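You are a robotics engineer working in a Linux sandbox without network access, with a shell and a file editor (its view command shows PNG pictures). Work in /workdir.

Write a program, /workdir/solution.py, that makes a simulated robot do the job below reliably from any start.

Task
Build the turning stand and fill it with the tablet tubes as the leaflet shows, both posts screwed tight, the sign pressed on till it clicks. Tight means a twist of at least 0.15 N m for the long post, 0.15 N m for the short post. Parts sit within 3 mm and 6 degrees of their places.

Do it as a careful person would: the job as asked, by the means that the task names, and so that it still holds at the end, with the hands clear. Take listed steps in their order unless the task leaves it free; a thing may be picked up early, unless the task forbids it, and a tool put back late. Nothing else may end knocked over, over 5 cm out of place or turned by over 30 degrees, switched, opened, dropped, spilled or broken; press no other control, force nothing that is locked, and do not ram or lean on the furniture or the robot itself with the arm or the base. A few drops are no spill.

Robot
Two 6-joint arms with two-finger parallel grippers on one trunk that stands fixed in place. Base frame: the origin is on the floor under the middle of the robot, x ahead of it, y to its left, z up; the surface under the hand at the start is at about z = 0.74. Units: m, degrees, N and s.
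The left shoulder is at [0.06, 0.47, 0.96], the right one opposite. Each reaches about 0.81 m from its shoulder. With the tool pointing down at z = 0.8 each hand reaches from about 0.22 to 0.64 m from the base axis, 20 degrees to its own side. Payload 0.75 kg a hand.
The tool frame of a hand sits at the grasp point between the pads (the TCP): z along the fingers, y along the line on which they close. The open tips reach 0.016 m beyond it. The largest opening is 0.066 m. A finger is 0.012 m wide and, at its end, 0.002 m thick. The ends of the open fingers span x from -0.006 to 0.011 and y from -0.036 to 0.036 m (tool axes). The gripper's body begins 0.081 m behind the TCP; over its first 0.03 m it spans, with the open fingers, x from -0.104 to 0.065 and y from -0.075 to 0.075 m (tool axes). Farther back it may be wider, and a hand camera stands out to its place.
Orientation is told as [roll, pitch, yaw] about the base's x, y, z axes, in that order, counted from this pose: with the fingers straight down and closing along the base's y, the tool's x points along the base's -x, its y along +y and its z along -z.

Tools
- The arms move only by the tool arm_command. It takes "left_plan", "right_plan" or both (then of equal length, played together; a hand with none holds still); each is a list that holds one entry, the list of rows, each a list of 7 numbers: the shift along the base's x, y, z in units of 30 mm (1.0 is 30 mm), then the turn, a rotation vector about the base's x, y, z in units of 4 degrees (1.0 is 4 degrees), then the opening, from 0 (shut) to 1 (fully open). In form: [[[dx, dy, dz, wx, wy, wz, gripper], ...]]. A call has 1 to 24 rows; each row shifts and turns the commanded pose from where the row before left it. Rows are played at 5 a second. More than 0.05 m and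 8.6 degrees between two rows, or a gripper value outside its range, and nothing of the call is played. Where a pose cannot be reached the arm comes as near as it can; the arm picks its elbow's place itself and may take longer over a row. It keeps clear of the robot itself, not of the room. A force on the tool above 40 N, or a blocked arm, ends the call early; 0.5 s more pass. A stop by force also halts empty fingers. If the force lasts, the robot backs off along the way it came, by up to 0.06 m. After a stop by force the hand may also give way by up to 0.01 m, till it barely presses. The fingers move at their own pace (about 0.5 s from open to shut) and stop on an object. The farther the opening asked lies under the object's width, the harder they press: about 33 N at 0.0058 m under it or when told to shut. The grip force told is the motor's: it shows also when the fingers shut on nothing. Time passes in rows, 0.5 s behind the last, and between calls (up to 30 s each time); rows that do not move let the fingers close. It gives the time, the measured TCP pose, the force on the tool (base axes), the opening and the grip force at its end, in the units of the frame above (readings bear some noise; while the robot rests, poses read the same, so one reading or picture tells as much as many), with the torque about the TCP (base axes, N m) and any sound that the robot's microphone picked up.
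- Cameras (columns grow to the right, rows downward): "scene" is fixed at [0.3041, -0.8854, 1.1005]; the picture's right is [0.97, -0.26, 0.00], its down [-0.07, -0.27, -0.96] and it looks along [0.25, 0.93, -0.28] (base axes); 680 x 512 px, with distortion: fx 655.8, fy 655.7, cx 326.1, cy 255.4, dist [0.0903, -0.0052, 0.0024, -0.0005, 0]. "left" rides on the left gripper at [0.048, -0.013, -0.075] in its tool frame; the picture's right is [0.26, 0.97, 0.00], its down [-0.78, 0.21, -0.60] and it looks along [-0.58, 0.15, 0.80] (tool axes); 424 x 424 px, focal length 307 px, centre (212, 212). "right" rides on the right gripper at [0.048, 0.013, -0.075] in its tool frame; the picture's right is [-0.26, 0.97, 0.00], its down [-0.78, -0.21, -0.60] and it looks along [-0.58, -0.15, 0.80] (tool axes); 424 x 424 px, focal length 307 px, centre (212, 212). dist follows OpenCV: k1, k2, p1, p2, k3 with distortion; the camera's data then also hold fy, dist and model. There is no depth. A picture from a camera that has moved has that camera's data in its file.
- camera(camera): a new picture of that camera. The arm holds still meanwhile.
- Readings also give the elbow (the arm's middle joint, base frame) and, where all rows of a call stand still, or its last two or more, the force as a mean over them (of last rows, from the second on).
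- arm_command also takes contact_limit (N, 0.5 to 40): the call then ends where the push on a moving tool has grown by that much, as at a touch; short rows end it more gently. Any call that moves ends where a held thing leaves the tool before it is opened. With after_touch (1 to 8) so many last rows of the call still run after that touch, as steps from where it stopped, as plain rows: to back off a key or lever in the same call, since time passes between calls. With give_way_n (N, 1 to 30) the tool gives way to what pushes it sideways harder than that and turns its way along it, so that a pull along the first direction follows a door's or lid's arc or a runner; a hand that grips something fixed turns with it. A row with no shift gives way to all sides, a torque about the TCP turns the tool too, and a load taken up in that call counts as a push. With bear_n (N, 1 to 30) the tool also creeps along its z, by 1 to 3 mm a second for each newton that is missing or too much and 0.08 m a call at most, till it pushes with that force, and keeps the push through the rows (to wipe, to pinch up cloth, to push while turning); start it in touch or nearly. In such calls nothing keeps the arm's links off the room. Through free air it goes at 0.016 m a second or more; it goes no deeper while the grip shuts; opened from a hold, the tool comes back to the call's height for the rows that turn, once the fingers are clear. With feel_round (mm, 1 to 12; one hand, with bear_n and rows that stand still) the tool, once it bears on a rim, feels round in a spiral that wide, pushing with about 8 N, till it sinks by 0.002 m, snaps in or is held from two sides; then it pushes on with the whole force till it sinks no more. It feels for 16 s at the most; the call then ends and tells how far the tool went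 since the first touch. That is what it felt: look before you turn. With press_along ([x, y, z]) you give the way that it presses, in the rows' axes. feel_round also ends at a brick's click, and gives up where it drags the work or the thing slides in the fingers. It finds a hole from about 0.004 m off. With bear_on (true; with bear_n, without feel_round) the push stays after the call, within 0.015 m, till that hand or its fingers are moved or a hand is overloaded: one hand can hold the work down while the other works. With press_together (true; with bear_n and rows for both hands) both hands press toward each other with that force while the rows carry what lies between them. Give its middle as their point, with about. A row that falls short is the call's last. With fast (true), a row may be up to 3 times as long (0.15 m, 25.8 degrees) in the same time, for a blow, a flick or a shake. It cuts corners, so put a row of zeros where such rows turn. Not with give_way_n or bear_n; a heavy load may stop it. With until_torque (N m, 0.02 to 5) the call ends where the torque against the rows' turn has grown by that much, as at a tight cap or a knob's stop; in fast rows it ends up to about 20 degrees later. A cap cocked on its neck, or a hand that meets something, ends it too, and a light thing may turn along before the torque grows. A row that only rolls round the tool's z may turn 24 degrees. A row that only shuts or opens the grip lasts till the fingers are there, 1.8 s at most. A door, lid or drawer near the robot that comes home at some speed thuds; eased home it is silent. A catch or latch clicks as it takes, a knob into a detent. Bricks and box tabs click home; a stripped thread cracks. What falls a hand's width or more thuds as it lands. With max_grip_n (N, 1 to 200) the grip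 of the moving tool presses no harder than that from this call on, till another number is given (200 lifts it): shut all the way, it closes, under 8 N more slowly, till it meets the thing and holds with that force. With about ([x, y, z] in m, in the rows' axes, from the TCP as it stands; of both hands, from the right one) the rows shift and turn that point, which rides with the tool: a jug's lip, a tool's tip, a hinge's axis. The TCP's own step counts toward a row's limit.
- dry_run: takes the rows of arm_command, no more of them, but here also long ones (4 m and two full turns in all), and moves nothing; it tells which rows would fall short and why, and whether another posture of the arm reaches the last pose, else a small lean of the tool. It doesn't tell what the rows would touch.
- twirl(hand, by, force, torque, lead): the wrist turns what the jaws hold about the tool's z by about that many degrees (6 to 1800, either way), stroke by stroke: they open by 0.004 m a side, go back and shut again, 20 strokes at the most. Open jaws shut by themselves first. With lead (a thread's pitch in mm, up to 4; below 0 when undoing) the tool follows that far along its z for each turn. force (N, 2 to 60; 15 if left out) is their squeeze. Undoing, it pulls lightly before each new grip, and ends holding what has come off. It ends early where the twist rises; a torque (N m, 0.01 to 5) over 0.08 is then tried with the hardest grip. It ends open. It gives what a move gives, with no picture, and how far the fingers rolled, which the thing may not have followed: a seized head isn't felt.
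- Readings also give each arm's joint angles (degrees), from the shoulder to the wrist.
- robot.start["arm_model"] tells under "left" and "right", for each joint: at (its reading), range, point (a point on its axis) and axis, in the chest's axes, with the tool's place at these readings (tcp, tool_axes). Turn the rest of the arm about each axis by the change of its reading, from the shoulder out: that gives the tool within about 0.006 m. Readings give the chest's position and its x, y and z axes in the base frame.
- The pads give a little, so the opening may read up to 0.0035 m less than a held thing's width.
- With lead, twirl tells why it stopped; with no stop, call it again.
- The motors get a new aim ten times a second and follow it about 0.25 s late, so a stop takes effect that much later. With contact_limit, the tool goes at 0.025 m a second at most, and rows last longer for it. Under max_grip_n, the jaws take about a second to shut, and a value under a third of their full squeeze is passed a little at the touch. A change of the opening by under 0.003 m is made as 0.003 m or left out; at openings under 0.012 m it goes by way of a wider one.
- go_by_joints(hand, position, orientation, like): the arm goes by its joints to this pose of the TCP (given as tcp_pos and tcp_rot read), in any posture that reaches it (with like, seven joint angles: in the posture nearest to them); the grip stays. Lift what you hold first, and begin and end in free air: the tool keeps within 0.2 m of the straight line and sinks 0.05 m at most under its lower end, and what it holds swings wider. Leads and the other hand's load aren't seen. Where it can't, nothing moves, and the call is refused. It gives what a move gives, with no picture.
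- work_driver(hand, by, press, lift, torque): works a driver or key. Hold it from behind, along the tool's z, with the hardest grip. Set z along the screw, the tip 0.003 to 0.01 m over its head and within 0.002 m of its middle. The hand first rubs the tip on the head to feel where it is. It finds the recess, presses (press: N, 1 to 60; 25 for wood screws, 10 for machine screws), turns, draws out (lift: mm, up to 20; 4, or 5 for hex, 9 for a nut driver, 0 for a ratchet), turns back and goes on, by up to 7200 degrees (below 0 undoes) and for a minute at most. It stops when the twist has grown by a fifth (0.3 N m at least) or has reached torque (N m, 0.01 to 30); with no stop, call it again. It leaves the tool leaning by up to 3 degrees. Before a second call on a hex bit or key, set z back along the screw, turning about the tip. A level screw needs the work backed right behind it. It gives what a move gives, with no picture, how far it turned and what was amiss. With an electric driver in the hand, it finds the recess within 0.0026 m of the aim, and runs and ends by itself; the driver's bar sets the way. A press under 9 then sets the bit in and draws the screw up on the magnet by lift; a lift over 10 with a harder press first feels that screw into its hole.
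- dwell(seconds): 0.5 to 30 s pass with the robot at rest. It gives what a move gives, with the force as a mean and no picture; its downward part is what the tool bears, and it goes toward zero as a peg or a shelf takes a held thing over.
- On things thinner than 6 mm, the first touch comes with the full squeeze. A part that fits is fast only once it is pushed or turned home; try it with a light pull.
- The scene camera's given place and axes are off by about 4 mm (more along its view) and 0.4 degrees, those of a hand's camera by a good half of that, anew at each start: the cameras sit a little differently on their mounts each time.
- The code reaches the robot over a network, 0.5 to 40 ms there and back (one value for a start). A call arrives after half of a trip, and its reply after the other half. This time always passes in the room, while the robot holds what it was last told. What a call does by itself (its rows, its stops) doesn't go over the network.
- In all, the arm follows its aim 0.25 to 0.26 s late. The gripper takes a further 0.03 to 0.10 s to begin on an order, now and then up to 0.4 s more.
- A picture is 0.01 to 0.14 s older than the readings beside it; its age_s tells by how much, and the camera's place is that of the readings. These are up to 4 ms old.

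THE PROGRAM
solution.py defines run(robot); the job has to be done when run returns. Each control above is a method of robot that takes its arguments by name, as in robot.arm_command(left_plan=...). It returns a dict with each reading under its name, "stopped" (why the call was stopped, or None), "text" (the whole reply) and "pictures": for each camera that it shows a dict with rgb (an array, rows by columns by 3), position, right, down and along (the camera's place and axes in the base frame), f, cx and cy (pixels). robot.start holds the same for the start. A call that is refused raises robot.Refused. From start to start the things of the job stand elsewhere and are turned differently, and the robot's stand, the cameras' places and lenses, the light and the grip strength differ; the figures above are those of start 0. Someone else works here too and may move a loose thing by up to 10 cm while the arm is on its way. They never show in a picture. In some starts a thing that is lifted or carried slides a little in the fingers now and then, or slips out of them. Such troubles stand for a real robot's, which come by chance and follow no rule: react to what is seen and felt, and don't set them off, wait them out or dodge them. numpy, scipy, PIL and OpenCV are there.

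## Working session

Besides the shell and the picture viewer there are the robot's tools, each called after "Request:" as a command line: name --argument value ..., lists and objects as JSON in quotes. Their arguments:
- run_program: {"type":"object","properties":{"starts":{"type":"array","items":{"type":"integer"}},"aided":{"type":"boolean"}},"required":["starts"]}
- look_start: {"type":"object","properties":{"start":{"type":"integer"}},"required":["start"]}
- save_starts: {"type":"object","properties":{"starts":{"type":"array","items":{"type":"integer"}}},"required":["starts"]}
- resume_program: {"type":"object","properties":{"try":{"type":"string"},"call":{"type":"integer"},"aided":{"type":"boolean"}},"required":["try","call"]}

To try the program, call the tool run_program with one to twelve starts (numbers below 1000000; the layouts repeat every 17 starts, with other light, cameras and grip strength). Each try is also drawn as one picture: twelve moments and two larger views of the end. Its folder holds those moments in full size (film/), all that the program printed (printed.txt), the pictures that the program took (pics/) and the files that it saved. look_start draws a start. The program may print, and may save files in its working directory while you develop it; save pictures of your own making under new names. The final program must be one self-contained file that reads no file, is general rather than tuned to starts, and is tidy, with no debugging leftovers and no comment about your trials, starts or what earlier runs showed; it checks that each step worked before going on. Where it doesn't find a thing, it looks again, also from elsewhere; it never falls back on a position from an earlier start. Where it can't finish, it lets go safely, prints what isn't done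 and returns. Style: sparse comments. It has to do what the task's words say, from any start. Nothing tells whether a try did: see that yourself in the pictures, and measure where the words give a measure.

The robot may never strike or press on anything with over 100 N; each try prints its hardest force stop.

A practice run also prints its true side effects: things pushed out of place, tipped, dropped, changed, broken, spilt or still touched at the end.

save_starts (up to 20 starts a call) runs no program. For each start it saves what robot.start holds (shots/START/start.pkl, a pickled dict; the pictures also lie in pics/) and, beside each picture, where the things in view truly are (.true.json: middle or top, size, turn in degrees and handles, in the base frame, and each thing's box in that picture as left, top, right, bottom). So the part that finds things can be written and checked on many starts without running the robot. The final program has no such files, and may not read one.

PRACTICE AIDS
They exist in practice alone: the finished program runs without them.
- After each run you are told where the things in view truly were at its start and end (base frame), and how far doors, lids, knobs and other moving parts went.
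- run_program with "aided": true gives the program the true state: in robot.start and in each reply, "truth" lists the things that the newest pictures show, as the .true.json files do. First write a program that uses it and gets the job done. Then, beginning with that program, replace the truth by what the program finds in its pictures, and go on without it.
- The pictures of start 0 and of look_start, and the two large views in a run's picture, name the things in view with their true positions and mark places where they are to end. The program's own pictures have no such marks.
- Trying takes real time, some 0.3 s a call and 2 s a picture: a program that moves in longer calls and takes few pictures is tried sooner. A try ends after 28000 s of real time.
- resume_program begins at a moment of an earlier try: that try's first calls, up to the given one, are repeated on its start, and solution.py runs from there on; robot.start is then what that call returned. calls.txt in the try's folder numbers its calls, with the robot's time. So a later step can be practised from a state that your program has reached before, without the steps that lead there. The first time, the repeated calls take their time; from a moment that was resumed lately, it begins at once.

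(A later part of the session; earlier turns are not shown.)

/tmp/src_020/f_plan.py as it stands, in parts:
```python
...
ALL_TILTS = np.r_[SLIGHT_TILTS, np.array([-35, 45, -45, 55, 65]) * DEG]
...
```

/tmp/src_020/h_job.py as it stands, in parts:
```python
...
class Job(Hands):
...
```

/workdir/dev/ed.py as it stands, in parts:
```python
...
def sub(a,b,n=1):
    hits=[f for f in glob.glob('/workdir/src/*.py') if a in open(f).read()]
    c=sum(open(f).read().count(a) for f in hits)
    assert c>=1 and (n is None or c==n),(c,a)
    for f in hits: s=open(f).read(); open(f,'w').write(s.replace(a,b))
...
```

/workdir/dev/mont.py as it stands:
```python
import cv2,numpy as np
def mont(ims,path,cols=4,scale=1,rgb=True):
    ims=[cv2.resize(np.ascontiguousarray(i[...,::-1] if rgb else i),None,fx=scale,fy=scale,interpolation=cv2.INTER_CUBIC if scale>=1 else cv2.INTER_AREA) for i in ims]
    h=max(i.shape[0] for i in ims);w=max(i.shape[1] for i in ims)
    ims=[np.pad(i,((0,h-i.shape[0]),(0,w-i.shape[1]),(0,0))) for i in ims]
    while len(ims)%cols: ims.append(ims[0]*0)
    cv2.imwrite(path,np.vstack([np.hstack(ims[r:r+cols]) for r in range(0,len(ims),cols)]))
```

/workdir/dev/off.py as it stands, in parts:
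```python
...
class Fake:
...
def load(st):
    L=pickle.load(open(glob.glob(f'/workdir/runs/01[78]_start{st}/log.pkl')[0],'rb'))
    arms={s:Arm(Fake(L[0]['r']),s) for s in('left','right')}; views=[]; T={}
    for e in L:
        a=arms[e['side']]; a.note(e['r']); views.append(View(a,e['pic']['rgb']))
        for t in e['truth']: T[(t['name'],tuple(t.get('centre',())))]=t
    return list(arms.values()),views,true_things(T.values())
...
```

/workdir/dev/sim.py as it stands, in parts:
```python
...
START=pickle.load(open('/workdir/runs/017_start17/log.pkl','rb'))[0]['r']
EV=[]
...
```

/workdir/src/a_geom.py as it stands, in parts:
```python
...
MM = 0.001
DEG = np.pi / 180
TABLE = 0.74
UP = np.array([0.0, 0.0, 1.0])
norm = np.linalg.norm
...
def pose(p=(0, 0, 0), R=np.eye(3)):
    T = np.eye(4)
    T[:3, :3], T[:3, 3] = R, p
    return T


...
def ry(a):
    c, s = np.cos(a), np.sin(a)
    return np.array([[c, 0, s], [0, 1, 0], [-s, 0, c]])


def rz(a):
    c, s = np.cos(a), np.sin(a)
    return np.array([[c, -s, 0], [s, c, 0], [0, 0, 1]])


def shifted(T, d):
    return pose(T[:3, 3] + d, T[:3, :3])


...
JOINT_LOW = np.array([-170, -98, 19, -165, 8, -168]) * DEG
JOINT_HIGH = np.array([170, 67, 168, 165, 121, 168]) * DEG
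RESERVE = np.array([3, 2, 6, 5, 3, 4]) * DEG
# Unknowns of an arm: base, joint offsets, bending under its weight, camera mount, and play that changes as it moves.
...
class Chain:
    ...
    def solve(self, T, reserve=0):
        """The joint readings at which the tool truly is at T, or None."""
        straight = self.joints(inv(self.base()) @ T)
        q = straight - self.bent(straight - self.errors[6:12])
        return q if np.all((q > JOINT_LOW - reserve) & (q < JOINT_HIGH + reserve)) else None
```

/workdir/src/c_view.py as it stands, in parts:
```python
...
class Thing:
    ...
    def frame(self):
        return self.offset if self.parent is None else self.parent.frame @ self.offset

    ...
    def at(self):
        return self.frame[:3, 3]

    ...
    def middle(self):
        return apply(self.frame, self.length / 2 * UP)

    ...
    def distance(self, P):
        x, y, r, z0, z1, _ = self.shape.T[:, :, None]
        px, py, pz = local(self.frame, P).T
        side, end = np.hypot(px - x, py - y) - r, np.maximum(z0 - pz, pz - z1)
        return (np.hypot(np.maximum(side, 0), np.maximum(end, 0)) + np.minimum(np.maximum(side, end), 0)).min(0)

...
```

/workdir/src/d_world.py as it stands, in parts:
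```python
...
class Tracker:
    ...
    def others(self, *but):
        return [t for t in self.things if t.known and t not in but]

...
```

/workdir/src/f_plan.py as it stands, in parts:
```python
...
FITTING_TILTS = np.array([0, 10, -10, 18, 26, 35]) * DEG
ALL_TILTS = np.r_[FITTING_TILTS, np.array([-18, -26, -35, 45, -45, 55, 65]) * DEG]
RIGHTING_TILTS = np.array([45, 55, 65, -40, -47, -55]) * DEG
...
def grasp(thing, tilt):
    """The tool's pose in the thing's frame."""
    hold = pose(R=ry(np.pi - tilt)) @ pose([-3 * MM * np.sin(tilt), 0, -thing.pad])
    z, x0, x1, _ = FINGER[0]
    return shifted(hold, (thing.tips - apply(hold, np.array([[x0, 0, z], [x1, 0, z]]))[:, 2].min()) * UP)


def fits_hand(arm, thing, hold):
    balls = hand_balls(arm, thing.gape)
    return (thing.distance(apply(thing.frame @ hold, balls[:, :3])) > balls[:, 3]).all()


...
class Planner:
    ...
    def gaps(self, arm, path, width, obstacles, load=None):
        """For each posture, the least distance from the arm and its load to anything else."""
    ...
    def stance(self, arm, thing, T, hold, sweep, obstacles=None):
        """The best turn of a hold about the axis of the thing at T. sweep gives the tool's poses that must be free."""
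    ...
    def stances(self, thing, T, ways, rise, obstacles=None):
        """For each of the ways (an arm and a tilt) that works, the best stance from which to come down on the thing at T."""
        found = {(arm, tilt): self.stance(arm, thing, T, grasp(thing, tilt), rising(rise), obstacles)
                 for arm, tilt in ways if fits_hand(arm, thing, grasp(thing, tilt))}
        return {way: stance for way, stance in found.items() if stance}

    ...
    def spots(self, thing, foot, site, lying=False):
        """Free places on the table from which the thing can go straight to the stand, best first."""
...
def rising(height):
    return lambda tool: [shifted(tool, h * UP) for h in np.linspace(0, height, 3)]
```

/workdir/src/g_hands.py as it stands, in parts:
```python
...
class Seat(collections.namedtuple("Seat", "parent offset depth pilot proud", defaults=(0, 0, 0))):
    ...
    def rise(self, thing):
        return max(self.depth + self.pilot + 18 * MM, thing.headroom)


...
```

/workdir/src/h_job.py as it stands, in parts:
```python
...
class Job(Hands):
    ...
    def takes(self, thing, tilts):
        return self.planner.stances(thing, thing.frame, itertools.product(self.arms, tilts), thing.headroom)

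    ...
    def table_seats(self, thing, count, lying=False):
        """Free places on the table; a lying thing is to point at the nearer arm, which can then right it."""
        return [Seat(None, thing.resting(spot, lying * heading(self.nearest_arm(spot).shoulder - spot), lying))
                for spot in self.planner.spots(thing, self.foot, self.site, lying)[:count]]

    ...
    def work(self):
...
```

```bash
cd /workdir/dev; cat off.py; ls /tmp/w*.pkl; cat > d21.py <<'E'
import sim
from sim import *
sim.st,sim.seed=21,0
J=sim.J=Job(Fake(START)); J.work()
print(' '.join(EV))
print('site',J.site, 'front',J.planner.clutter.front)
for t in J.world.others():
    if t.parent is None: print(t.name,t.at.round(3),[round(norm((t.at-a.shoulder)[:2]),3) for a in J.arms])
t=[t for t in J.world.others() if t.parent is None and t.name=='orange tube'][0]
tk=J.takes(t,ALL_TILTS); print([(a.side,round(x/DEG),round(s.cost,1)) for (a,x),s in tk.items()])
sp=J.planner.spots(t,J.foot,J.site); print(len(sp)); print(sp[:60,:2].round(2).tolist())
for i,s in enumerate(J.table_seats(t,1000)):
    r=J.planner.stances(t,s.frame,tk,s.rise(t))
    if r: print(i,s.frame[:2,3].round(2),[(a.side,round(x/DEG)) for a,x in r])
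E
python3 d21.py
```

```text
import pickle,sys,glob,time,os
sys.path.insert(0,'/workdir/dev')
from mont import mont
for _f in sorted(glob.glob('/workdir/src/*.py')): exec(compile(open(_f).read(),_f,'exec'))
np.set_printoptions(precision=2,suppress=True,linewidth=200,floatmode='fixed',sign=' ')
def show(x): return 'base %s rot %s off %s comp %s mnt %s %s'%(x[:3]*1e3,x[3:6]/DEG,x[6:12]/DEG,x[12:16]/DEG,x[16:19]*1e3,x[19:22]/DEG)
class Fake:
    Refused=KeyboardInterrupt
    def __init__(s,r): s.start=r
COL={'foot':'black','bearing':'brass','long post':'white','short post':'white','sign':'red'}
def true_things(T):
    out=[]
    for t in T:
        k=[k for k in SHAPES if k in t['name']]
        if k: out.append((k[0],COL.get(k[0],t['name'].split()[0]),np.array([*t['centre'][:2],t['foot_top_z'][0]]),t['yaw']))
    return out
def load(st):
    L=pickle.load(open(glob.glob(f'/workdir/runs/01[78]_start{st}/log.pkl')[0],'rb'))
    arms={s:Arm(Fake(L[0]['r']),s) for s in('left','right')}; views=[]; T={}
    for e in L:
        a=arms[e['side']]; a.note(e['r']); views.append(View(a,e['pic']['rgb']))
        for t in e['truth']: T[(t['name'],tuple(t.get('centre',())))]=t
    return list(arms.values()),views,true_things(T.values())
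def draw(v,things,scale=2):
    im=cv2.resize(v.rgb,None,fx=scale,fy=scale,interpolation=cv2.INTER_CUBIC)
    K=[t for t in things if t.known]
    for t in K:
        for u in v.outline(t,t.frame,[o for o in K if o is not t],3)[1]:
            cv2.circle(im,tuple(np.rint((u+.5)*scale-.5).astype(int)),0 if scale<3 else 1,(0,255,0),-1)
    return im
KINDS=[('foot','black',1),('turntable','orange',1),('turntable','blue',1),('tube','orange',5),('tube','blue',5),('sign','red',1),('long post','white',1),('short post','white',1),('bearing','brass',1)]
def top_view(w,C,k=3):
    H=(C.gaps[:-1]<0).sum(2)*8
    im=cv2.resize(cv2.applyColorMap(np.clip(H*1.3,0,255).astype(np.uint8),cv2.COLORMAP_JET)*(H>0)[...,None].astype(np.uint8),None,fx=k,fy=k,interpolation=0)
    im=np.ascontiguousarray(np.pad(im,((6*k,2),(0,2),(0,0)),constant_values=60))
    for t in w.others():
        u=((t.at-C.CORNER)/C.STEP+[6.5,.5,0])*k; cv2.circle(im,(int(u[1]),int(u[0])),int(t.radius/C.STEP*k),dict(black=(128,)*3,orange=(0,128,255),blue=(255,128,0),red=(0,0,255),white=(255,)*3,brass=(0,255,255))[t.colour],1)
    return im[::-1,::-1]
/tmp/w17.pkl
/tmp/w18.pkl
/tmp/w19.pkl
/tmp/w20.pkl
/tmp/w21.pkl
/tmp/w22.pkl
/tmp/w23.pkl
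/tmp/w24.pkl
/tmp/w25.pkl
/tmp/w26.pkl
/tmp/w27.pkl
/tmp/w28.pkl
/tmp/w29.pkl
/tmp/w30.pkl
/tmp/w31.pkl
/tmp/w32.pkl
/tmp/w33.pkl
Setback: the orange tube cannot be taken
Setback: the orange tube cannot be taken
Setback: the orange tube cannot be taken
Setback: the orange tube cannot be taken
Setback: the orange tube cannot be taken
Setback: the orange tube cannot be taken
Setback: the orange tube cannot be taken
[tuL0] [oR10] foR35 beL0 tuL0 loL26 @L0 oR26 oR26 oR26 ~R36 oR35
site [ 0.39  0.09  0.74] front 0.3334770387759496
black foot [ 0.39  0.09  0.74] [np.float64(0.506), np.float64(0.652)]
blue turntable [ 0.66  0.15  0.74] [np.float64(0.681), np.float64(0.86)]
orange tube [ 0.66 -0.02  0.74] [np.float64(0.779), np.float64(0.752)]
blue tube [ 0.38 -0.39  0.74] [np.float64(0.917), np.float64(0.325)]
blue tube [ 0.49 -0.29  0.74] [np.float64(0.878), np.float64(0.468)]
blue tube [ 0.35 -0.09  0.74] [np.float64(0.629), np.float64(0.482)]
blue tube [ 0.60 -0.18  0.74] [np.float64(0.843), np.float64(0.616)]
blue tube [ 0.44 -0.07  0.74] [np.float64(0.66), np.float64(0.553)]
red sign [ 0.55  0.35  0.74] [np.float64(0.506), np.float64(0.958)]
white short post [ 0.35  0.22  0.74] [np.float64(0.38), np.float64(0.746)]
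[]
364
[[0.54, -0.06], [0.54, -0.08], [0.54, -0.1], [0.56, -0.1], [0.52, -0.04], [0.52, -0.12], [0.54, -0.12], [0.52, -0.1], [0.52, -0.14], [0.52, -0.06], [0.5, -0.16], [0.52, -0.08], [0.56, -0.12], [0.5, -0.14], [0.5, -0.18], [0.48, -0.18], [0.52, -0.16], [0.48, -0.16], [0.66, -0.28], [0.54, -0.14], [0.46, -0.18], [0.66, -0.3], [0.64, -0.28], [0.52, -0.18], [0.5, -0.12], [0.64, -0.3], [0.5, -0.2], [0.64, -0.26], [0.62, -0.28], [0.52, -0.2], [0.58, -0.12], [0.62, -0.3], [0.66, -0.32], [0.6, -0.28], [0.46, -0.16], [0.44, -0.18], [0.64, -0.32], [0.48, -0.14], [0.48, -0.2], [0.62, -0.26], [0.46, -0.2], [0.52, 0.22], [0.62, -0.32], [0.44, -0.2], [0.66, -0.34], [0.58, -0.26], [0.6, -0.26], [0.6, -0.3], [0.64, -0.34], [0.44, -0.16], [0.64, -0.24], [0.54, -0.16], [0.54, -0.22], [0.54, 0.24], [0.5, -0.1], [0.54, 0.22], [0.62, -0.34], [0.52, 0.2], [0.52, 0.24], [0.56, -0.24]]
```

```bash
cd /workdir/dev; cat >> d21.py <<'E'
for tilt in (45,55,60,65,70,75,80,85):
    for a in J.arms:
        h=grasp(t,tilt*DEG)
        s=J.planner.stance(a,t,t.frame,h,rising(t.headroom),[])
        s2=J.planner.stance(a,t,t.frame,h,rising(t.headroom))
        print(tilt,a.side,fits_hand(a,t,h),s and round(s.cost,1),s2 and round(s2.cost,1),end=' ')
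        if s:
            path=[a.solve(T) for T in rising(t.headroom)(t.frame@s.hold)]
            print([(o.name,o.at[:2].round(2),round(J.planner.gaps(a,path,t.gape,[o]).min()*1e3)) for o in J.world.others(t) if J.planner.gaps(a,path,t.gape,[o]).min()<0.01],(path[0]/DEG).round())
        print()
E
python3 d21.py | tail -32
```

```text
Setback: the orange tube cannot be taken
[tuL0] [oR10] foR35 beL0 tuL0 loL26 @L0 oR26 oR26 oR26 ~R36 oR35
site [ 0.39  0.09  0.74] front 0.3334770387759496
black foot [ 0.39  0.09  0.74] [np.float64(0.506), np.float64(0.652)]
blue turntable [ 0.66  0.15  0.74] [np.float64(0.681), np.float64(0.86)]
orange tube [ 0.66 -0.02  0.74] [np.float64(0.779), np.float64(0.752)]
blue tube [ 0.38 -0.39  0.74] [np.float64(0.917), np.float64(0.325)]
blue tube [ 0.49 -0.29  0.74] [np.float64(0.878), np.float64(0.468)]
blue tube [ 0.35 -0.09  0.74] [np.float64(0.629), np.float64(0.482)]
blue tube [ 0.60 -0.18  0.74] [np.float64(0.843), np.float64(0.616)]
blue tube [ 0.44 -0.07  0.74] [np.float64(0.66), np.float64(0.553)]
red sign [ 0.55  0.35  0.74] [np.float64(0.506), np.float64(0.958)]
white short post [ 0.35  0.22  0.74] [np.float64(0.38), np.float64(0.746)]
[]
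364
[[0.54, -0.06], [0.54, -0.08], [0.54, -0.1], [0.56, -0.1], [0.52, -0.04], [0.52, -0.12], [0.54, -0.12], [0.52, -0.1], [0.52, -0.14], [0.52, -0.06], [0.5, -0.16], [0.52, -0.08], [0.56, -0.12], [0.5, -0.14], [0.5, -0.18], [0.48, -0.18], [0.52, -0.16], [0.48, -0.16], [0.66, -0.28], [0.54, -0.14], [0.46, -0.18], [0.66, -0.3], [0.64, -0.28], [0.52, -0.18], [0.5, -0.12], [0.64, -0.3], [0.5, -0.2], [0.64, -0.26], [0.62, -0.28], [0.52, -0.2], [0.58, -0.12], [0.62, -0.3], [0.66, -0.32], [0.6, -0.28], [0.46, -0.16], [0.44, -0.18], [0.64, -0.32], [0.48, -0.14], [0.48, -0.2], [0.62, -0.26], [0.46, -0.2], [0.52, 0.22], [0.62, -0.32], [0.44, -0.2], [0.66, -0.34], [0.58, -0.26], [0.6, -0.26], [0.6, -0.3], [0.64, -0.34], [0.44, -0.16], [0.64, -0.24], [0.54, -0.16], [0.54, -0.22], [0.54, 0.24], [0.5, -0.1], [0.54, 0.22], [0.62, -0.34], [0.52, 0.2], [0.52, 0.24], [0.56, -0.24]]
45 left True None None 
45 right True None None 
55 left True None None 
55 right True None None 
60 left True None None 
60 right True None None 
65 left True None None 
65 right True None None 
70 left True None None 
70 right True None None 
75 left True None None 
75 right True None None 
80 left True None None 
80 right True None None 
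85 left True None None 
85 right True None None 
```

```bash
cd /workdir/dev; cat > d22.py <<'E'
from sim import *
S=pickle.load(open(glob.glob('/workdir/shots/*/start.pkl')[0],'rb'))
m=S['arm_model']['right']
print([ (k,v) if k!='joints' else [j['range'] for j in v] for k,v in m.items()])
for st in range(17,34):
    E,O,cov,gaps=pickle.load(open(f'/tmp/w{st}.pkl','rb'))
    J=Job(Fake(START))
    d=sorted([(round(min(norm((o[:3,3]-a.shoulder)[:2]) for a in J.arms),3),t.name) for t,o in zip(J.world.things,O)])[::-1]
    print(st,[(float(a),b) for a,b in d[:3]])
E
python3 d22.py
```

```text
[('at', [50.67, 9.66, 0.0, 81.0, 0.02, 90.63, 50.32]), ('range', [[-175.0, 175.0], [-104.0, 70.0], [0.0, 0.0], [2.0, 178.0], [-175.0, 175.0], [-105.0, 126.0], [-175.0, 175.0]]), ('point', [[0.06, -0.47, -0.048], [0.06, -0.47, 0.0], [0.06, -0.47, 0.0], [0.1291, -0.3857, 0.2858], [0.2559, -0.231, 0.2835], [0.3192, -0.1536, 0.2823], [0.3177, -0.1554, 0.1776]]), ('axis', [[0.0, 0.0, 1.0], [-0.7735, 0.6338, 0.0], [0.0, 0.0, 0.0], [-0.7735, 0.6338, 0.0], [0.6337, 0.7735, -0.0115], [-0.7735, 0.6338, 0.0003], [-0.0144, -0.0171, -0.9997]]), ('slides', [False, False, False, False, False, False, False]), ('tcp', [0.3164, -0.157, 0.0826]), ('tool_axes', [[-0.9999, -0.0052, 0.0137], [-0.0054, 0.9998, -0.0171], [-0.0136, -0.0171, -0.9998]])]
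17 [(0.657, 'blue tube'), (0.654, 'black foot'), (0.625, 'orange tube')]
18 [(0.608, 'blue tube'), (0.595, 'blue turntable'), (0.582, 'brass bearing')]
19 [(0.694, 'white short post'), (0.687, 'blue turntable'), (0.628, 'orange tube')]
20 [(0.684, 'black foot'), (0.573, 'blue turntable'), (0.572, 'orange tube')]
21 [(0.752, 'orange tube'), (0.681, 'blue turntable'), (0.679, 'orange tube')]
22 [(0.657, 'orange tube'), (0.602, 'red sign'), (0.591, 'blue tube')]
23 [(0.655, 'orange tube'), (0.639, 'red sign'), (0.627, 'orange tube')]
24 [(0.676, 'orange tube'), (0.649, 'blue turntable'), (0.621, 'blue tube')]
25 [(0.725, 'orange tube'), (0.686, 'red sign'), (0.627, 'blue tube')]
26 [(0.692, 'orange tube'), (0.629, 'blue turntable'), (0.617, 'orange tube')]
27 [(0.698, 'blue tube'), (0.685, 'white short post'), (0.653, 'blue tube')]
28 [(0.651, 'blue tube'), (0.65, 'orange tube'), (0.608, 'orange tube')]
29 [(0.658, 'brass bearing'), (0.622, 'blue turntable'), (0.608, 'black foot')]
30 [(0.671, 'white short post'), (0.651, 'blue tube'), (0.591, 'black foot')]
31 [(0.699, 'orange tube'), (0.644, 'orange tube'), (0.578, 'blue tube')]
32 [(0.615, 'orange tube'), (0.609, 'orange tube'), (0.604, 'blue tube')]
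33 [(0.674, 'blue turntable'), (0.601, 'black foot'), (0.59, 'blue tube')]
```

```bash
cd /workdir/dev; cat > d23.py <<'E'
import off
from sim import *
J=Job(Fake(START)); a=J.arms[1]; t=Thing('tube','orange',pose())
for hi in (67,68,68.5):
  off.JOINT_HIGH[1]=hi*DEG
  for back,up in ((0,0),(6,0),(6,5)):
    out=[]
    for tilt in (35,45,50,55,60,65,70,75,80):
        h=shifted(grasp(t,tilt*DEG)@pose(-back*MM*UP),up*MM*UP)
        ok=[d for d in np.arange(.6,.8,.002) if any(all(a.solve(T) is not None for T in rising(t.headroom)(pose([.06+d,-.47,TABLE],rz(np.pi+y*DEG))@h)) for y in (0,6,12))]
        out.append('%d:%.3f'%(tilt,max(ok,default=0)))
    print(hi,back,up,*out)
E
python3 d23.py
```

```text
67 0 0 35:0.000 45:0.000 50:0.000 55:0.000 60:0.000 65:0.000 70:0.000 75:0.000 80:0.000
67 6 0 35:0.000 45:0.000 50:0.000 55:0.000 60:0.000 65:0.000 70:0.000 75:0.000 80:0.000
67 6 5 35:0.000 45:0.000 50:0.000 55:0.000 60:0.000 65:0.000 70:0.000 75:0.000 80:0.000
68 0 0 35:0.000 45:0.000 50:0.000 55:0.000 60:0.000 65:0.000 70:0.000 75:0.000 80:0.000
68 6 0 35:0.000 45:0.000 50:0.000 55:0.000 60:0.000 65:0.000 70:0.000 75:0.000 80:0.000
68 6 5 35:0.000 45:0.000 50:0.000 55:0.000 60:0.000 65:0.000 70:0.000 75:0.000 80:0.000
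68.5 0 0 35:0.000 45:0.000 50:0.000 55:0.000 60:0.000 65:0.000 70:0.000 75:0.000 80:0.000
68.5 6 0 35:0.000 45:0.000 50:0.000 55:0.000 60:0.000 65:0.000 70:0.000 75:0.000 80:0.000
68.5 6 5 35:0.000 45:0.000 50:0.000 55:0.000 60:0.000 65:0.000 70:0.000 75:0.000 80:0.000
```

```bash
cd /workdir/dev; sed -i 's/rz(np.pi+y\*DEG)/rz(y*DEG)/' d23.py; python3 d23.py
```

```text
67 0 0 35:0.712 45:0.736 50:0.744 55:0.752 60:0.756 65:0.752 70:0.754 75:0.750 80:0.742
67 6 0 35:0.716 45:0.740 50:0.750 55:0.758 60:0.762 65:0.758 70:0.760 75:0.756 80:0.748
67 6 5 35:0.718 45:0.742 50:0.752 55:0.758 60:0.764 65:0.760 70:0.764 75:0.760 80:0.752
68 0 0 35:0.714 45:0.738 50:0.746 55:0.754 60:0.758 65:0.756 70:0.758 75:0.754 80:0.746
68 6 0 35:0.718 45:0.742 50:0.752 55:0.760 60:0.764 65:0.762 70:0.764 75:0.760 80:0.752
68 6 5 35:0.718 45:0.744 50:0.754 55:0.762 60:0.766 65:0.764 70:0.766 75:0.764 80:0.756
68.5 0 0 35:0.714 45:0.738 50:0.748 55:0.756 60:0.760 65:0.756 70:0.760 75:0.756 80:0.748
68.5 6 0 35:0.718 45:0.744 50:0.754 55:0.762 60:0.766 65:0.764 70:0.766 75:0.762 80:0.754
68.5 6 5 35:0.720 45:0.744 50:0.754 55:0.762 60:0.768 65:0.770 70:0.766 75:0.766 80:0.758
```

```bash
cd /workdir/dev; cat ed.py; cat > e.py <<'E'
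from ed import *
sub('a_geom','[170, 67, 168, 165, 121, 168]','[170, 68, 168, 165, 121, 168]')
sub('a_geom','[3, 2, 6, 5, 3, 4]','[3, 1.5, 6, 5, 3, 4]')
sub('f_plan','[-18, -26, -35, 45, -45, 55, 65]','[-18, -26, -35, 45, -45, 53, 60, 70]')
sub('f_plan','''    """The tool's pose in the thing's frame."""
    hold = pose(R=ry(np.pi - tilt)) @ pose([-3 * MM * np.sin(tilt), 0, -thing.pad])''','''    """The tool's pose in the thing's frame. A hand that has to stretch far uses its fingertips."""
    pad = max(thing.pad, 12 * MM * (tilt > 57 * DEG))
    hold = pose(R=ry(np.pi - tilt)) @ pose([-3 * MM * np.sin(tilt), 0, -pad])''')
E
python3 e.py; (python3 sim.py 17 18 19 20 21 22 23 24 25 > /tmp/s1.txt 2>&1 & python3 sim.py 26 27 28 29 30 31 32 33 > /tmp/s2.txt 2>&1; wait); cat /tmp/s1.txt /tmp/s2.txt
```

```text
import glob
def sub(a,b,n=1):
    hits=[f for f in glob.glob('/workdir/src/*.py') if a in open(f).read()]
    c=sum(open(f).read().count(a) for f in hits)
    assert c>=1 and (n is None or c==n),(c,a)
    for f in hits: s=open(f).read(); open(f,'w').write(s.replace(a,b))
def block(a,b,new):
    """replace from marker a up to (not including) marker b; b=None: to the end of file"""
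    hits=[f for f in glob.glob('/workdir/src/*.py') if a in open(f).read()]
    assert len(hits)==1,(hits,a)
    s=open(hits[0]).read(); assert s.count(a)==1,a; i=s.index(a); j=len(s) if b is None else s.index(b,i+1)
    open(hits[0],'w').write(s[:i]+new+s[j:])
17 9s slide 0.16 [ 0.50  0.64] foR26 beL0 tuL0 loL10 @L0 oR26 oR26 oR35 ~R36 oR26 oR35 tuL10 shL18 @L0 bR18 bR26 ~L18 bR18 bR35 ~L18 bR35 siL18 !L0
18 12s slide 0.08 [ 0.60  0.50] foR0 beL18 tuL10 loL18 @R0 oR26 oR26 oR26 oR18 oR-10 tuL18 shL26 @R0 bR0 bR0 bR10 bR10 bR18 siL26 !R0
19 13s slide 0.24 [ 0.51  0.59] [tuR26] [bR0] foR10 beL0 tuR18 loL18 @L0 oL26 oR26 oR18 oR18 ~R27 oR26 tuL35 shL35 @L0 bR10 bR18 bR26 ~R27 bR10 ~R27 bR10 siL10 !L10
20 13s slide 0.20 [ 0.51  0.62] [oR18] [bR10] foR35 beL-10 tuL0 loL0 @L0 oL26 oR26 oR26 oR26 ~R27 oR18 tuL10 shL10 @L0 bR18 bR26 bR26 ~L18 bR18 ~R36 bR18 siL10 !L10
Setback: the orange tube cannot be taken
Setback: the orange tube cannot be taken
Setback: the orange tube cannot be taken
Setback: the orange tube cannot be taken
Setback: the orange tube cannot be taken
Setback: the orange tube cannot be taken
Setback: the orange tube cannot be taken
21 6s slide 0.19 [ 0.51  0.65] [tuL0] [oR10] foR35 beL0 tuL0 loL26 @L0 oR26 oR26 oR26 ~R36 oR35
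22 13s slide 0.09 [ 0.59  0.51] [oR0] foR10 beL18 tuL10 loL18 @R0 oR26 oR26 oR26 oR-10 oL35 tuL18 shL26 @R0 bR18 bR10 bR0 bR10 bR-10 siL26 !R10
23 12s slide 0.07 [ 0.50  0.61] [tuL10] foL10 beL0 tuL18 loL10 @L0 oR26 oR18 oR18 ~R27 oR26 ~R27 oR26 tuL18 shL10 @L0 bR10 bR18 bR35 bR35 ~R27 bR18 siR35 !L10
24 10s slide 0.05 [ 0.51  0.63] foL10 beL-10 tuL0 loL10 @L0 oR26 oR26 oR18 oL35 ~L27 oR18 tuL26 shL10 @L0 bL10 bR18 bR18 ~L18 bR18 bR35 siL10 !L10
25 12s slide 0.03 [ 0.61  0.51] foR0 beL18 tuL10 loL18 @R0 oR26 oR26 oR26 oR18 [oL45] oL26 tuL26 shL26 @R0 bR0 bR10 bR0 bR0 bR18 siL35 !R0
26 11s slide 0.05 [ 0.46  0.65] foL0 beL0 tuL0 loL0 @L0 oL26 oL26 oR26 oL35 ~R36 oR35 tuL18 shL0 @L0 bL26 bR26 bR35 bR35 ~L18 bR35 siL10 !L0
27 9s slide 0.04 [ 0.50  0.61] foL10 beL-10 tuL0 loL10 @L0 oR26 oR26 oR26 ~R27 oR26 oR26 tuL18 shL35 @L0 bR18 bR18 bR35 bL26 ~R27 bR35 siL10 !L0
28 10s slide 0.00 [ 0.49  0.63] beL0 tuL0 loL0 @L0 oL26 oR18 oR26 oL26 ~R27 oR26 tuL10 shL10 @L0 bR18 bR26 bR35 bL26 ~L18 bR26 siL0 !L0
29 13s slide 0.22 [ 0.50  0.62] [tuL0] [bR10] foR10 beL26 tuL0 loL10 @L0 oL26 oR26 oR18 oR26 ~L27 oR18 tuL18 shL10 @L0 bL10 bR18 bR26 ~L18 bR18 ~R36 bR18 siL18 !L0
30 13s slide 0.10 [ 0.51  0.62] [bR10] foL10 beL0 tuL0 loL0 @L0 oL26 oR26 oR26 ~R27 oR26 ~R27 oR26 tuL10 shL35 @L0 bR18 bR26 bR35 ~R45 bR26 ~R36 bR26 siL18 !L10
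31 13s slide 0.08 [ 0.51  0.62] [oR10] foL10 beL0 tuL0 loL10 @L0 oL26 oL26 oR26 oL26 oR35 tuL10 shL10 @L0 bR18 bR18 bR35 ~L18 bR18 ~L18 bR26 siL10 !L10
32 14s slide 0.05 [ 0.49  0.63] [bL0] foL10 beL-10 tuL0 loL10 @L0 oL26 oL26 oL26 oR26 ~R27 oR26 tuL10 shL10 @L0 bR18 bL0 bR26 bL18 bL10 siL10 !L0
33 14s slide 0.12 [ 0.68  0.49] foR18 beL35 tuL35 loL35 @R0 oR26 oR26 oR26 oR-10 oR18 tuL35 [shL0] shR18 @R0 bR18 bL35 bR0 bR0 bR-10 [siL10] siR18 !R0Traceback (most recent call last):
  File "/workdir/dev/e.py", line 2, in <module>
    sub('a_geom','[170, 67, 168, 165, 121, 168]','[170, 68, 168, 165, 121, 168]')
    ~~~^^^^^^^^^^^^^^^^^^^^^^^^^^^^^^^^^^^^^^^^^^^^^^^^^^^^^^^^^^^^^^^^^^^^^^^^^^
  File "/workdir/dev/ed.py", line 5, in sub
    assert c>=1 and (n is None or c==n),(c,a)
           ^^^^^^^^^^^^^^^^^^^^^^^^^^^^
AssertionError: (0, 'a_geom')
```

```bash
cd /workdir/dev; sed -i "s/sub('a_geom',/sub(/; s/sub('f_plan',/sub(/" e.py; python3 e.py; (python3 sim.py 21 25 17.1 18.1 19.1 20.1 21.1 22.1 23.1 24.1 25.1 > /tmp/s1.txt 2>&1 & python3 sim.py 26.1 27.1 28.1 29.1 30.1 31.1 32.1 33.1 21.2 21.3 > /tmp/s2.txt 2>&1; wait); cat /tmp/s1.txt /tmp/s2.txt | uniq
```

```text
21 10s slide 0.19 [ 0.51  0.65] [tuL0] [oR10] foR35 beL0 tuL0 loL26 @L0 oR26 oR26 oR26 ~R36 oR26 [oR60] ~R36 oR26 tuL35 shL10 @L0 bL18 bR26 bR26 ~L18 bR26 ~L18 bR26 siL10 !L10
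25 11s slide 0.03 [ 0.61  0.51] foR0 beL18 tuL10 loL18 @R0 oR26 oR26 oR26 oR18 [oL45] oL26 tuL26 shL26 @R0 bR0 bR10 bR0 bR0 bR18 siL35 !R0
17.1 8s slide 0.16 [ 0.50  0.64] foL18 beL10 tuL0 loL10 @L0 oL26 oR26 oR26 oR35 ~R36 oR26 tuL18 shL18 @L0 bR18 bR26 ~R45 bR18 ~R45 bR26 bR35 siL18 !L0
18.1 11s slide 0.09 [ 0.59  0.51] foR18 beL18 tuL10 loL18 @R0 oR26 oR26 oR26 oR18 oR-10 tuL18 shL26 @R0 bR0 bR0 bR10 bR0 bR0 siL26 !R10
19.1 11s slide 0.24 [ 0.51  0.62] [tuL18] foR18 beL0 tuL18 loL10 @L0 oL26 oR26 oR18 oR26 ~R27 oR26 [tuL45] tuL18 shL35 @L0 bR18 bR26 bR26 ~R45 bR35 ~R36 ~L18 bR26 siL10 !L10
20.1 12s slide 0.20 [ 0.51  0.62] [oL35] [bR0] foL26 beL0 tuL0 loL0 @L0 oL26 oR26 oR26 oR35 oR35 tuL10 shL10 @L0 bR18 bR18 bR35 bR35 ~R36 bR18 siL18 !L10
21.1 11s slide 0.19 [ 0.51  0.65] [tuL0] [oR18] foL26 beL0 tuL0 loL26 @L0 oR26 oR26 ~R36 oR26 [oR45] oR35 [oR45] ~L27 oR26 tuL26 shL18 @L0 bR26 bL26 bR26 ~L18 bR26 bR35 siL10 !L10
22.1 13s slide 0.09 [ 0.59  0.51] [oR18] foR10 beL-10 tuL10 loL18 @R0 oR26 oR26 oR26 oR26 oL35 tuL18 shL26 @R0 bR0 bR0 bR10 bR0 bR26 siL26 !R10
23.1 12s slide 0.07 [ 0.50  0.61] [tuL10] foL10 beL0 tuL10 loL10 @L0 oR26 oR26 oR18 ~R27 oR26 oR26 tuL10 shL10 @L0 bR10 bR18 bR26 ~R36 bR18 ~R27 bR18 siR35 !L10
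24.1 9s slide 0.05 [ 0.51  0.63] foL10 beL-10 tuL0 loL10 @L0 oR26 oR26 oR26 oR26 oL26 tuL26 shL18 @L0 bL10 bR18 bR18 bL35 ~L18 bR18 siL10 !L10
25.1 13s slide 0.02 [ 0.62  0.50] foR0 beL18 tuL18 loL26 @R0 oR26 oR26 oR-10 oR18 [oL45] oL26 tuL26 shL26 @R0 bR0 bR10 bR10 bR0 bR18 siL35 !R0
26.1 11s slide 0.03 [ 0.44  0.68] foL0 beL-10 tuL0 loL0 @L0 oL26 oL26 oR26 oL35 ~L27 oR26 tuL26 shL0 @L0 bL18 bL18 bR35 ~L18 bR26 ~L18 bR26 siL10 !L0
27.1 8s slide 0.04 [ 0.49  0.63] foL0 beL-10 tuL0 loL10 @L0 oR26 oR26 oR26 ~R27 oR26 oR35 tuL26 shL18 @L0 bR18 bR18 bR35 ~L18 bR26 bL35 siL10 !L0
28.1 8s slide 0.04 [ 0.45  0.63] foL0 beL0 tuL-10 loL0 @L0 oL35 oR26 oR18 oL26 ~R36 oR26 tuL10 shL10 @L0 bR18 bR26 bL10 bR35 bL26 siL0 !L0
29.1 13s slide 0.22 [ 0.51  0.61] [tuL0] [oR10] [bL10] foR18 [beL45] beL18 tuL0 loL18 @L0 oR26 oR26 oR35 oR35 ~R27 oR18 tuL18 shL10 @L0 bR18 bR18 bL10 bR35 ~L18 bR26 siL10 !L10
30.1 12s slide 0.10 [ 0.51  0.62] [bR18] [oR18] foL10 beL0 tuL0 loL0 @L0 oR26 oR26 oR26 ~R27 oR26 ~R27 oR26 tuL10 shL35 @L0 bL10 bR18 bR18 ~L18 bR18 bR26 siL18 !L10
31.1 10s slide 0.06 [ 0.50  0.68] foL10 beL0 tuL0 loL10 @L0 oL26 oL26 oR26 oL26 ~R36 oR35 tuL10 shL10 @L0 bR26 bR35 ~R45 bR35 ~R45 bR35 ~L18 bR26 siL10 !L0
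32.1 12s slide 0.07 [ 0.47  0.63] foL0 beL0 tuL0 loL10 @L0 oL26 oL26 oR26 oR26 ~R27 oR26 tuL18 shL10 @L0 bR18 bR26 bL10 bL10 bL18 siL10 !L0
Setback: the red sign cannot be taken
33.1 18s slide 0.13 [ 0.68  0.48] [oR18] foR0 beL26 tuL35 loL35 @R0 oR26 oR26 oR18 oR18 oR18 tuL35 [shL0] shR18 @R0 bL26 bR0 bR18 bR0 ~R18 bL35
21.2 14s slide 0.19 [ 0.51  0.65] [oR10] [shL0] [shL-10] [shL10] [tuL0] foL26 beL0 tuL0 loL18 @L0 oR26 oR26 ~R36 oR26 oR35 [oL53] oL26 tuL18 shL10 @L0 bL26 bR26 bR26 ~L18 bR26 bR35 siL10 !L10
Setback: the red sign cannot be taken
21.3 19s slide 0.18 [ 0.65  0.51] [bR0] [bR10] foR26 beL26 tuL26 loL35 @R0 oR26 oR26 oR26 oR26 [oR53] oR26 tuL35 shL35 @R0 bR0 bR10 bR10 bR10 bR10
```

```bash
cd /workdir/dev; cat > d21.py <<'E'
import sim
from sim import *
sim.st,sim.seed=map(int,sys.argv[1].split('.'))
J=sim.J=Job(Fake(START)); J.work()
print(' '.join(EV))
print('site',J.site, 'front',J.planner.clutter.front)
for t in J.world.others():
    if t.parent is None: print(t.name,t.at.round(3),[round(norm((t.at-a.shoulder)[:2]),3) for a in J.arms],J.planner.clutter.distance(t.middle[None]))
t=[t for t in J.world.others() if t.parent is None and t.name==sys.argv[2]][0]
tk=J.takes(t,ALL_TILTS); print([(a.side,round(x/DEG),round(s.cost,1)) for (a,x),s in tk.items()])
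sp=J.planner.spots(t,J.foot,J.site); print(len(sp)); print(sp[:20,:2].round(2).tolist())
n=0
for i,s in enumerate(J.table_seats(t,1000)):
    r=J.planner.stances(t,s.frame,tk,s.rise(t))
    if r and n<4: print(i,s.frame[:2,3].round(2),[(a.side,round(x/DEG)) for a,x in r]); n+=1
for tilt in ALL_TILTS:
    for a in J.arms:
        h=grasp(t,tilt); best=-1
        for ang in range(0,360,12):
            path=[a.solve(T) for T in rising(t.headroom)(t.frame@pose(R=rz(ang*DEG))@h)]
            if all(q is not None for q in path): best=max(best,J.planner.gaps(a,path,t.gape,J.world.others(t)).min())
        if best>-1: print(round(tilt/DEG),a.side,fits_hand(a,t,h),round(best*1e3),end='; ')
E
python3 d21.py 33.1 'red sign' | uniq & python3 d21.py 21.3 'red sign' | uniq > /tmp/s2.txt; wait; cat /tmp/s2.txt
```

```text
Setback: the red sign cannot be taken
[oR18] foR0 beL26 tuL35 loL35 @R0 oR26 oR26 oR18 oR18 oR18 tuL35 [shL0] shR18 @R0 bL26 bR0 bR18 bR0 ~R18 bL35
site [ 0.39 -0.12  0.74] front 0.33304872464701113
black foot [ 0.39 -0.12  0.74] [np.float64(0.678), np.float64(0.483)] [ 0.30]
red sign [ 0.60  0.31  0.74] [np.float64(0.568), np.float64(0.951)] [ 0.19]
[('left', 0, np.float64(0.4)), ('left', 10, np.float64(0.2)), ('left', -10, np.float64(0.5)), ('left', 18, np.float64(0.2)), ('left', 26, np.float64(0.4)), ('left', 35, np.float64(0.8)), ('left', -18, np.float64(0.5)), ('left', -26, np.float64(0.6)), ('left', -35, np.float64(0.8)), ('left', 45, np.float64(1.1)), ('left', -45, np.float64(1.0)), ('left', 53, np.float64(1.3)), ('left', 60, np.float64(1.7))]
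151
[[0.59, -0.14], [0.59, -0.16], [0.59, -0.18], [0.57, -0.18], [0.57, -0.16], [0.59, -0.2], [0.57, -0.2], [0.61, -0.22], [0.59, -0.22], [0.57, -0.22], [0.61, -0.24], [0.59, -0.24], [0.55, -0.22], [0.57, -0.24], [0.55, -0.24], [0.61, -0.26], [0.59, -0.26], [0.57, -0.26], [0.55, -0.2], [0.55, -0.26]]
0 left True 26; 10 left True 26; -10 left True 26; 18 left True 26; 26 left True 26; 35 left True 26; -18 left True 26; -26 left True 26; -35 left True 26; 45 left True 26; -45 left True 22; 53 left True 26; 60 left True 15; 70 left True -4; 
Setback: the red sign cannot be taken
[bR0] [bR10] foR26 beL26 tuL26 loL35 @R0 oR26 oR26 oR26 oR26 [oR53] oR26 tuL35 shL35 @R0 bR0 bR10 bR10 bR10 bR10
site [ 0.39 -0.09  0.74] front 0.3334770387759496
black foot [ 0.39 -0.09  0.74] [np.float64(0.652), np.float64(0.506)] [ 0.40]
red sign [ 0.59  0.34  0.74] [np.float64(0.545), np.float64(0.967)] [ 0.15]
[('left', 0, np.float64(0.3)), ('left', 10, np.float64(0.2)), ('left', -10, np.float64(0.4)), ('left', 18, np.float64(0.2)), ('left', 26, np.float64(0.5)), ('left', 35, np.float64(0.8)), ('left', -18, np.float64(0.5)), ('left', -26, np.float64(0.6)), ('left', -35, np.float64(0.8)), ('left', 45, np.float64(1.1)), ('left', -45, np.float64(1.0)), ('left', 53, np.float64(1.3)), ('left', 60, np.float64(1.8))]
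197
[[0.59, -0.14], [0.59, -0.16], [0.57, -0.12], [0.57, -0.14], [0.57, -0.16], [0.61, -0.18], [0.59, -0.18], [0.57, -0.18], [0.61, -0.2], [0.59, -0.2], [0.57, -0.2], [0.55, -0.2], [0.63, -0.22], [0.61, -0.22], [0.59, -0.22], [0.57, -0.22], [0.55, -0.18], [0.55, -0.22], [0.61, -0.24], [0.63, -0.24]]
0 left True 25; 10 left True 25; -10 left True 25; 18 left True 25; 26 left True 26; 35 left True 26; -18 left True 25; -26 left True 25; -35 left True 26; 45 left True 26; -45 left True 22; 53 left True 26; 60 left True 15; 70 left True -5; 
```

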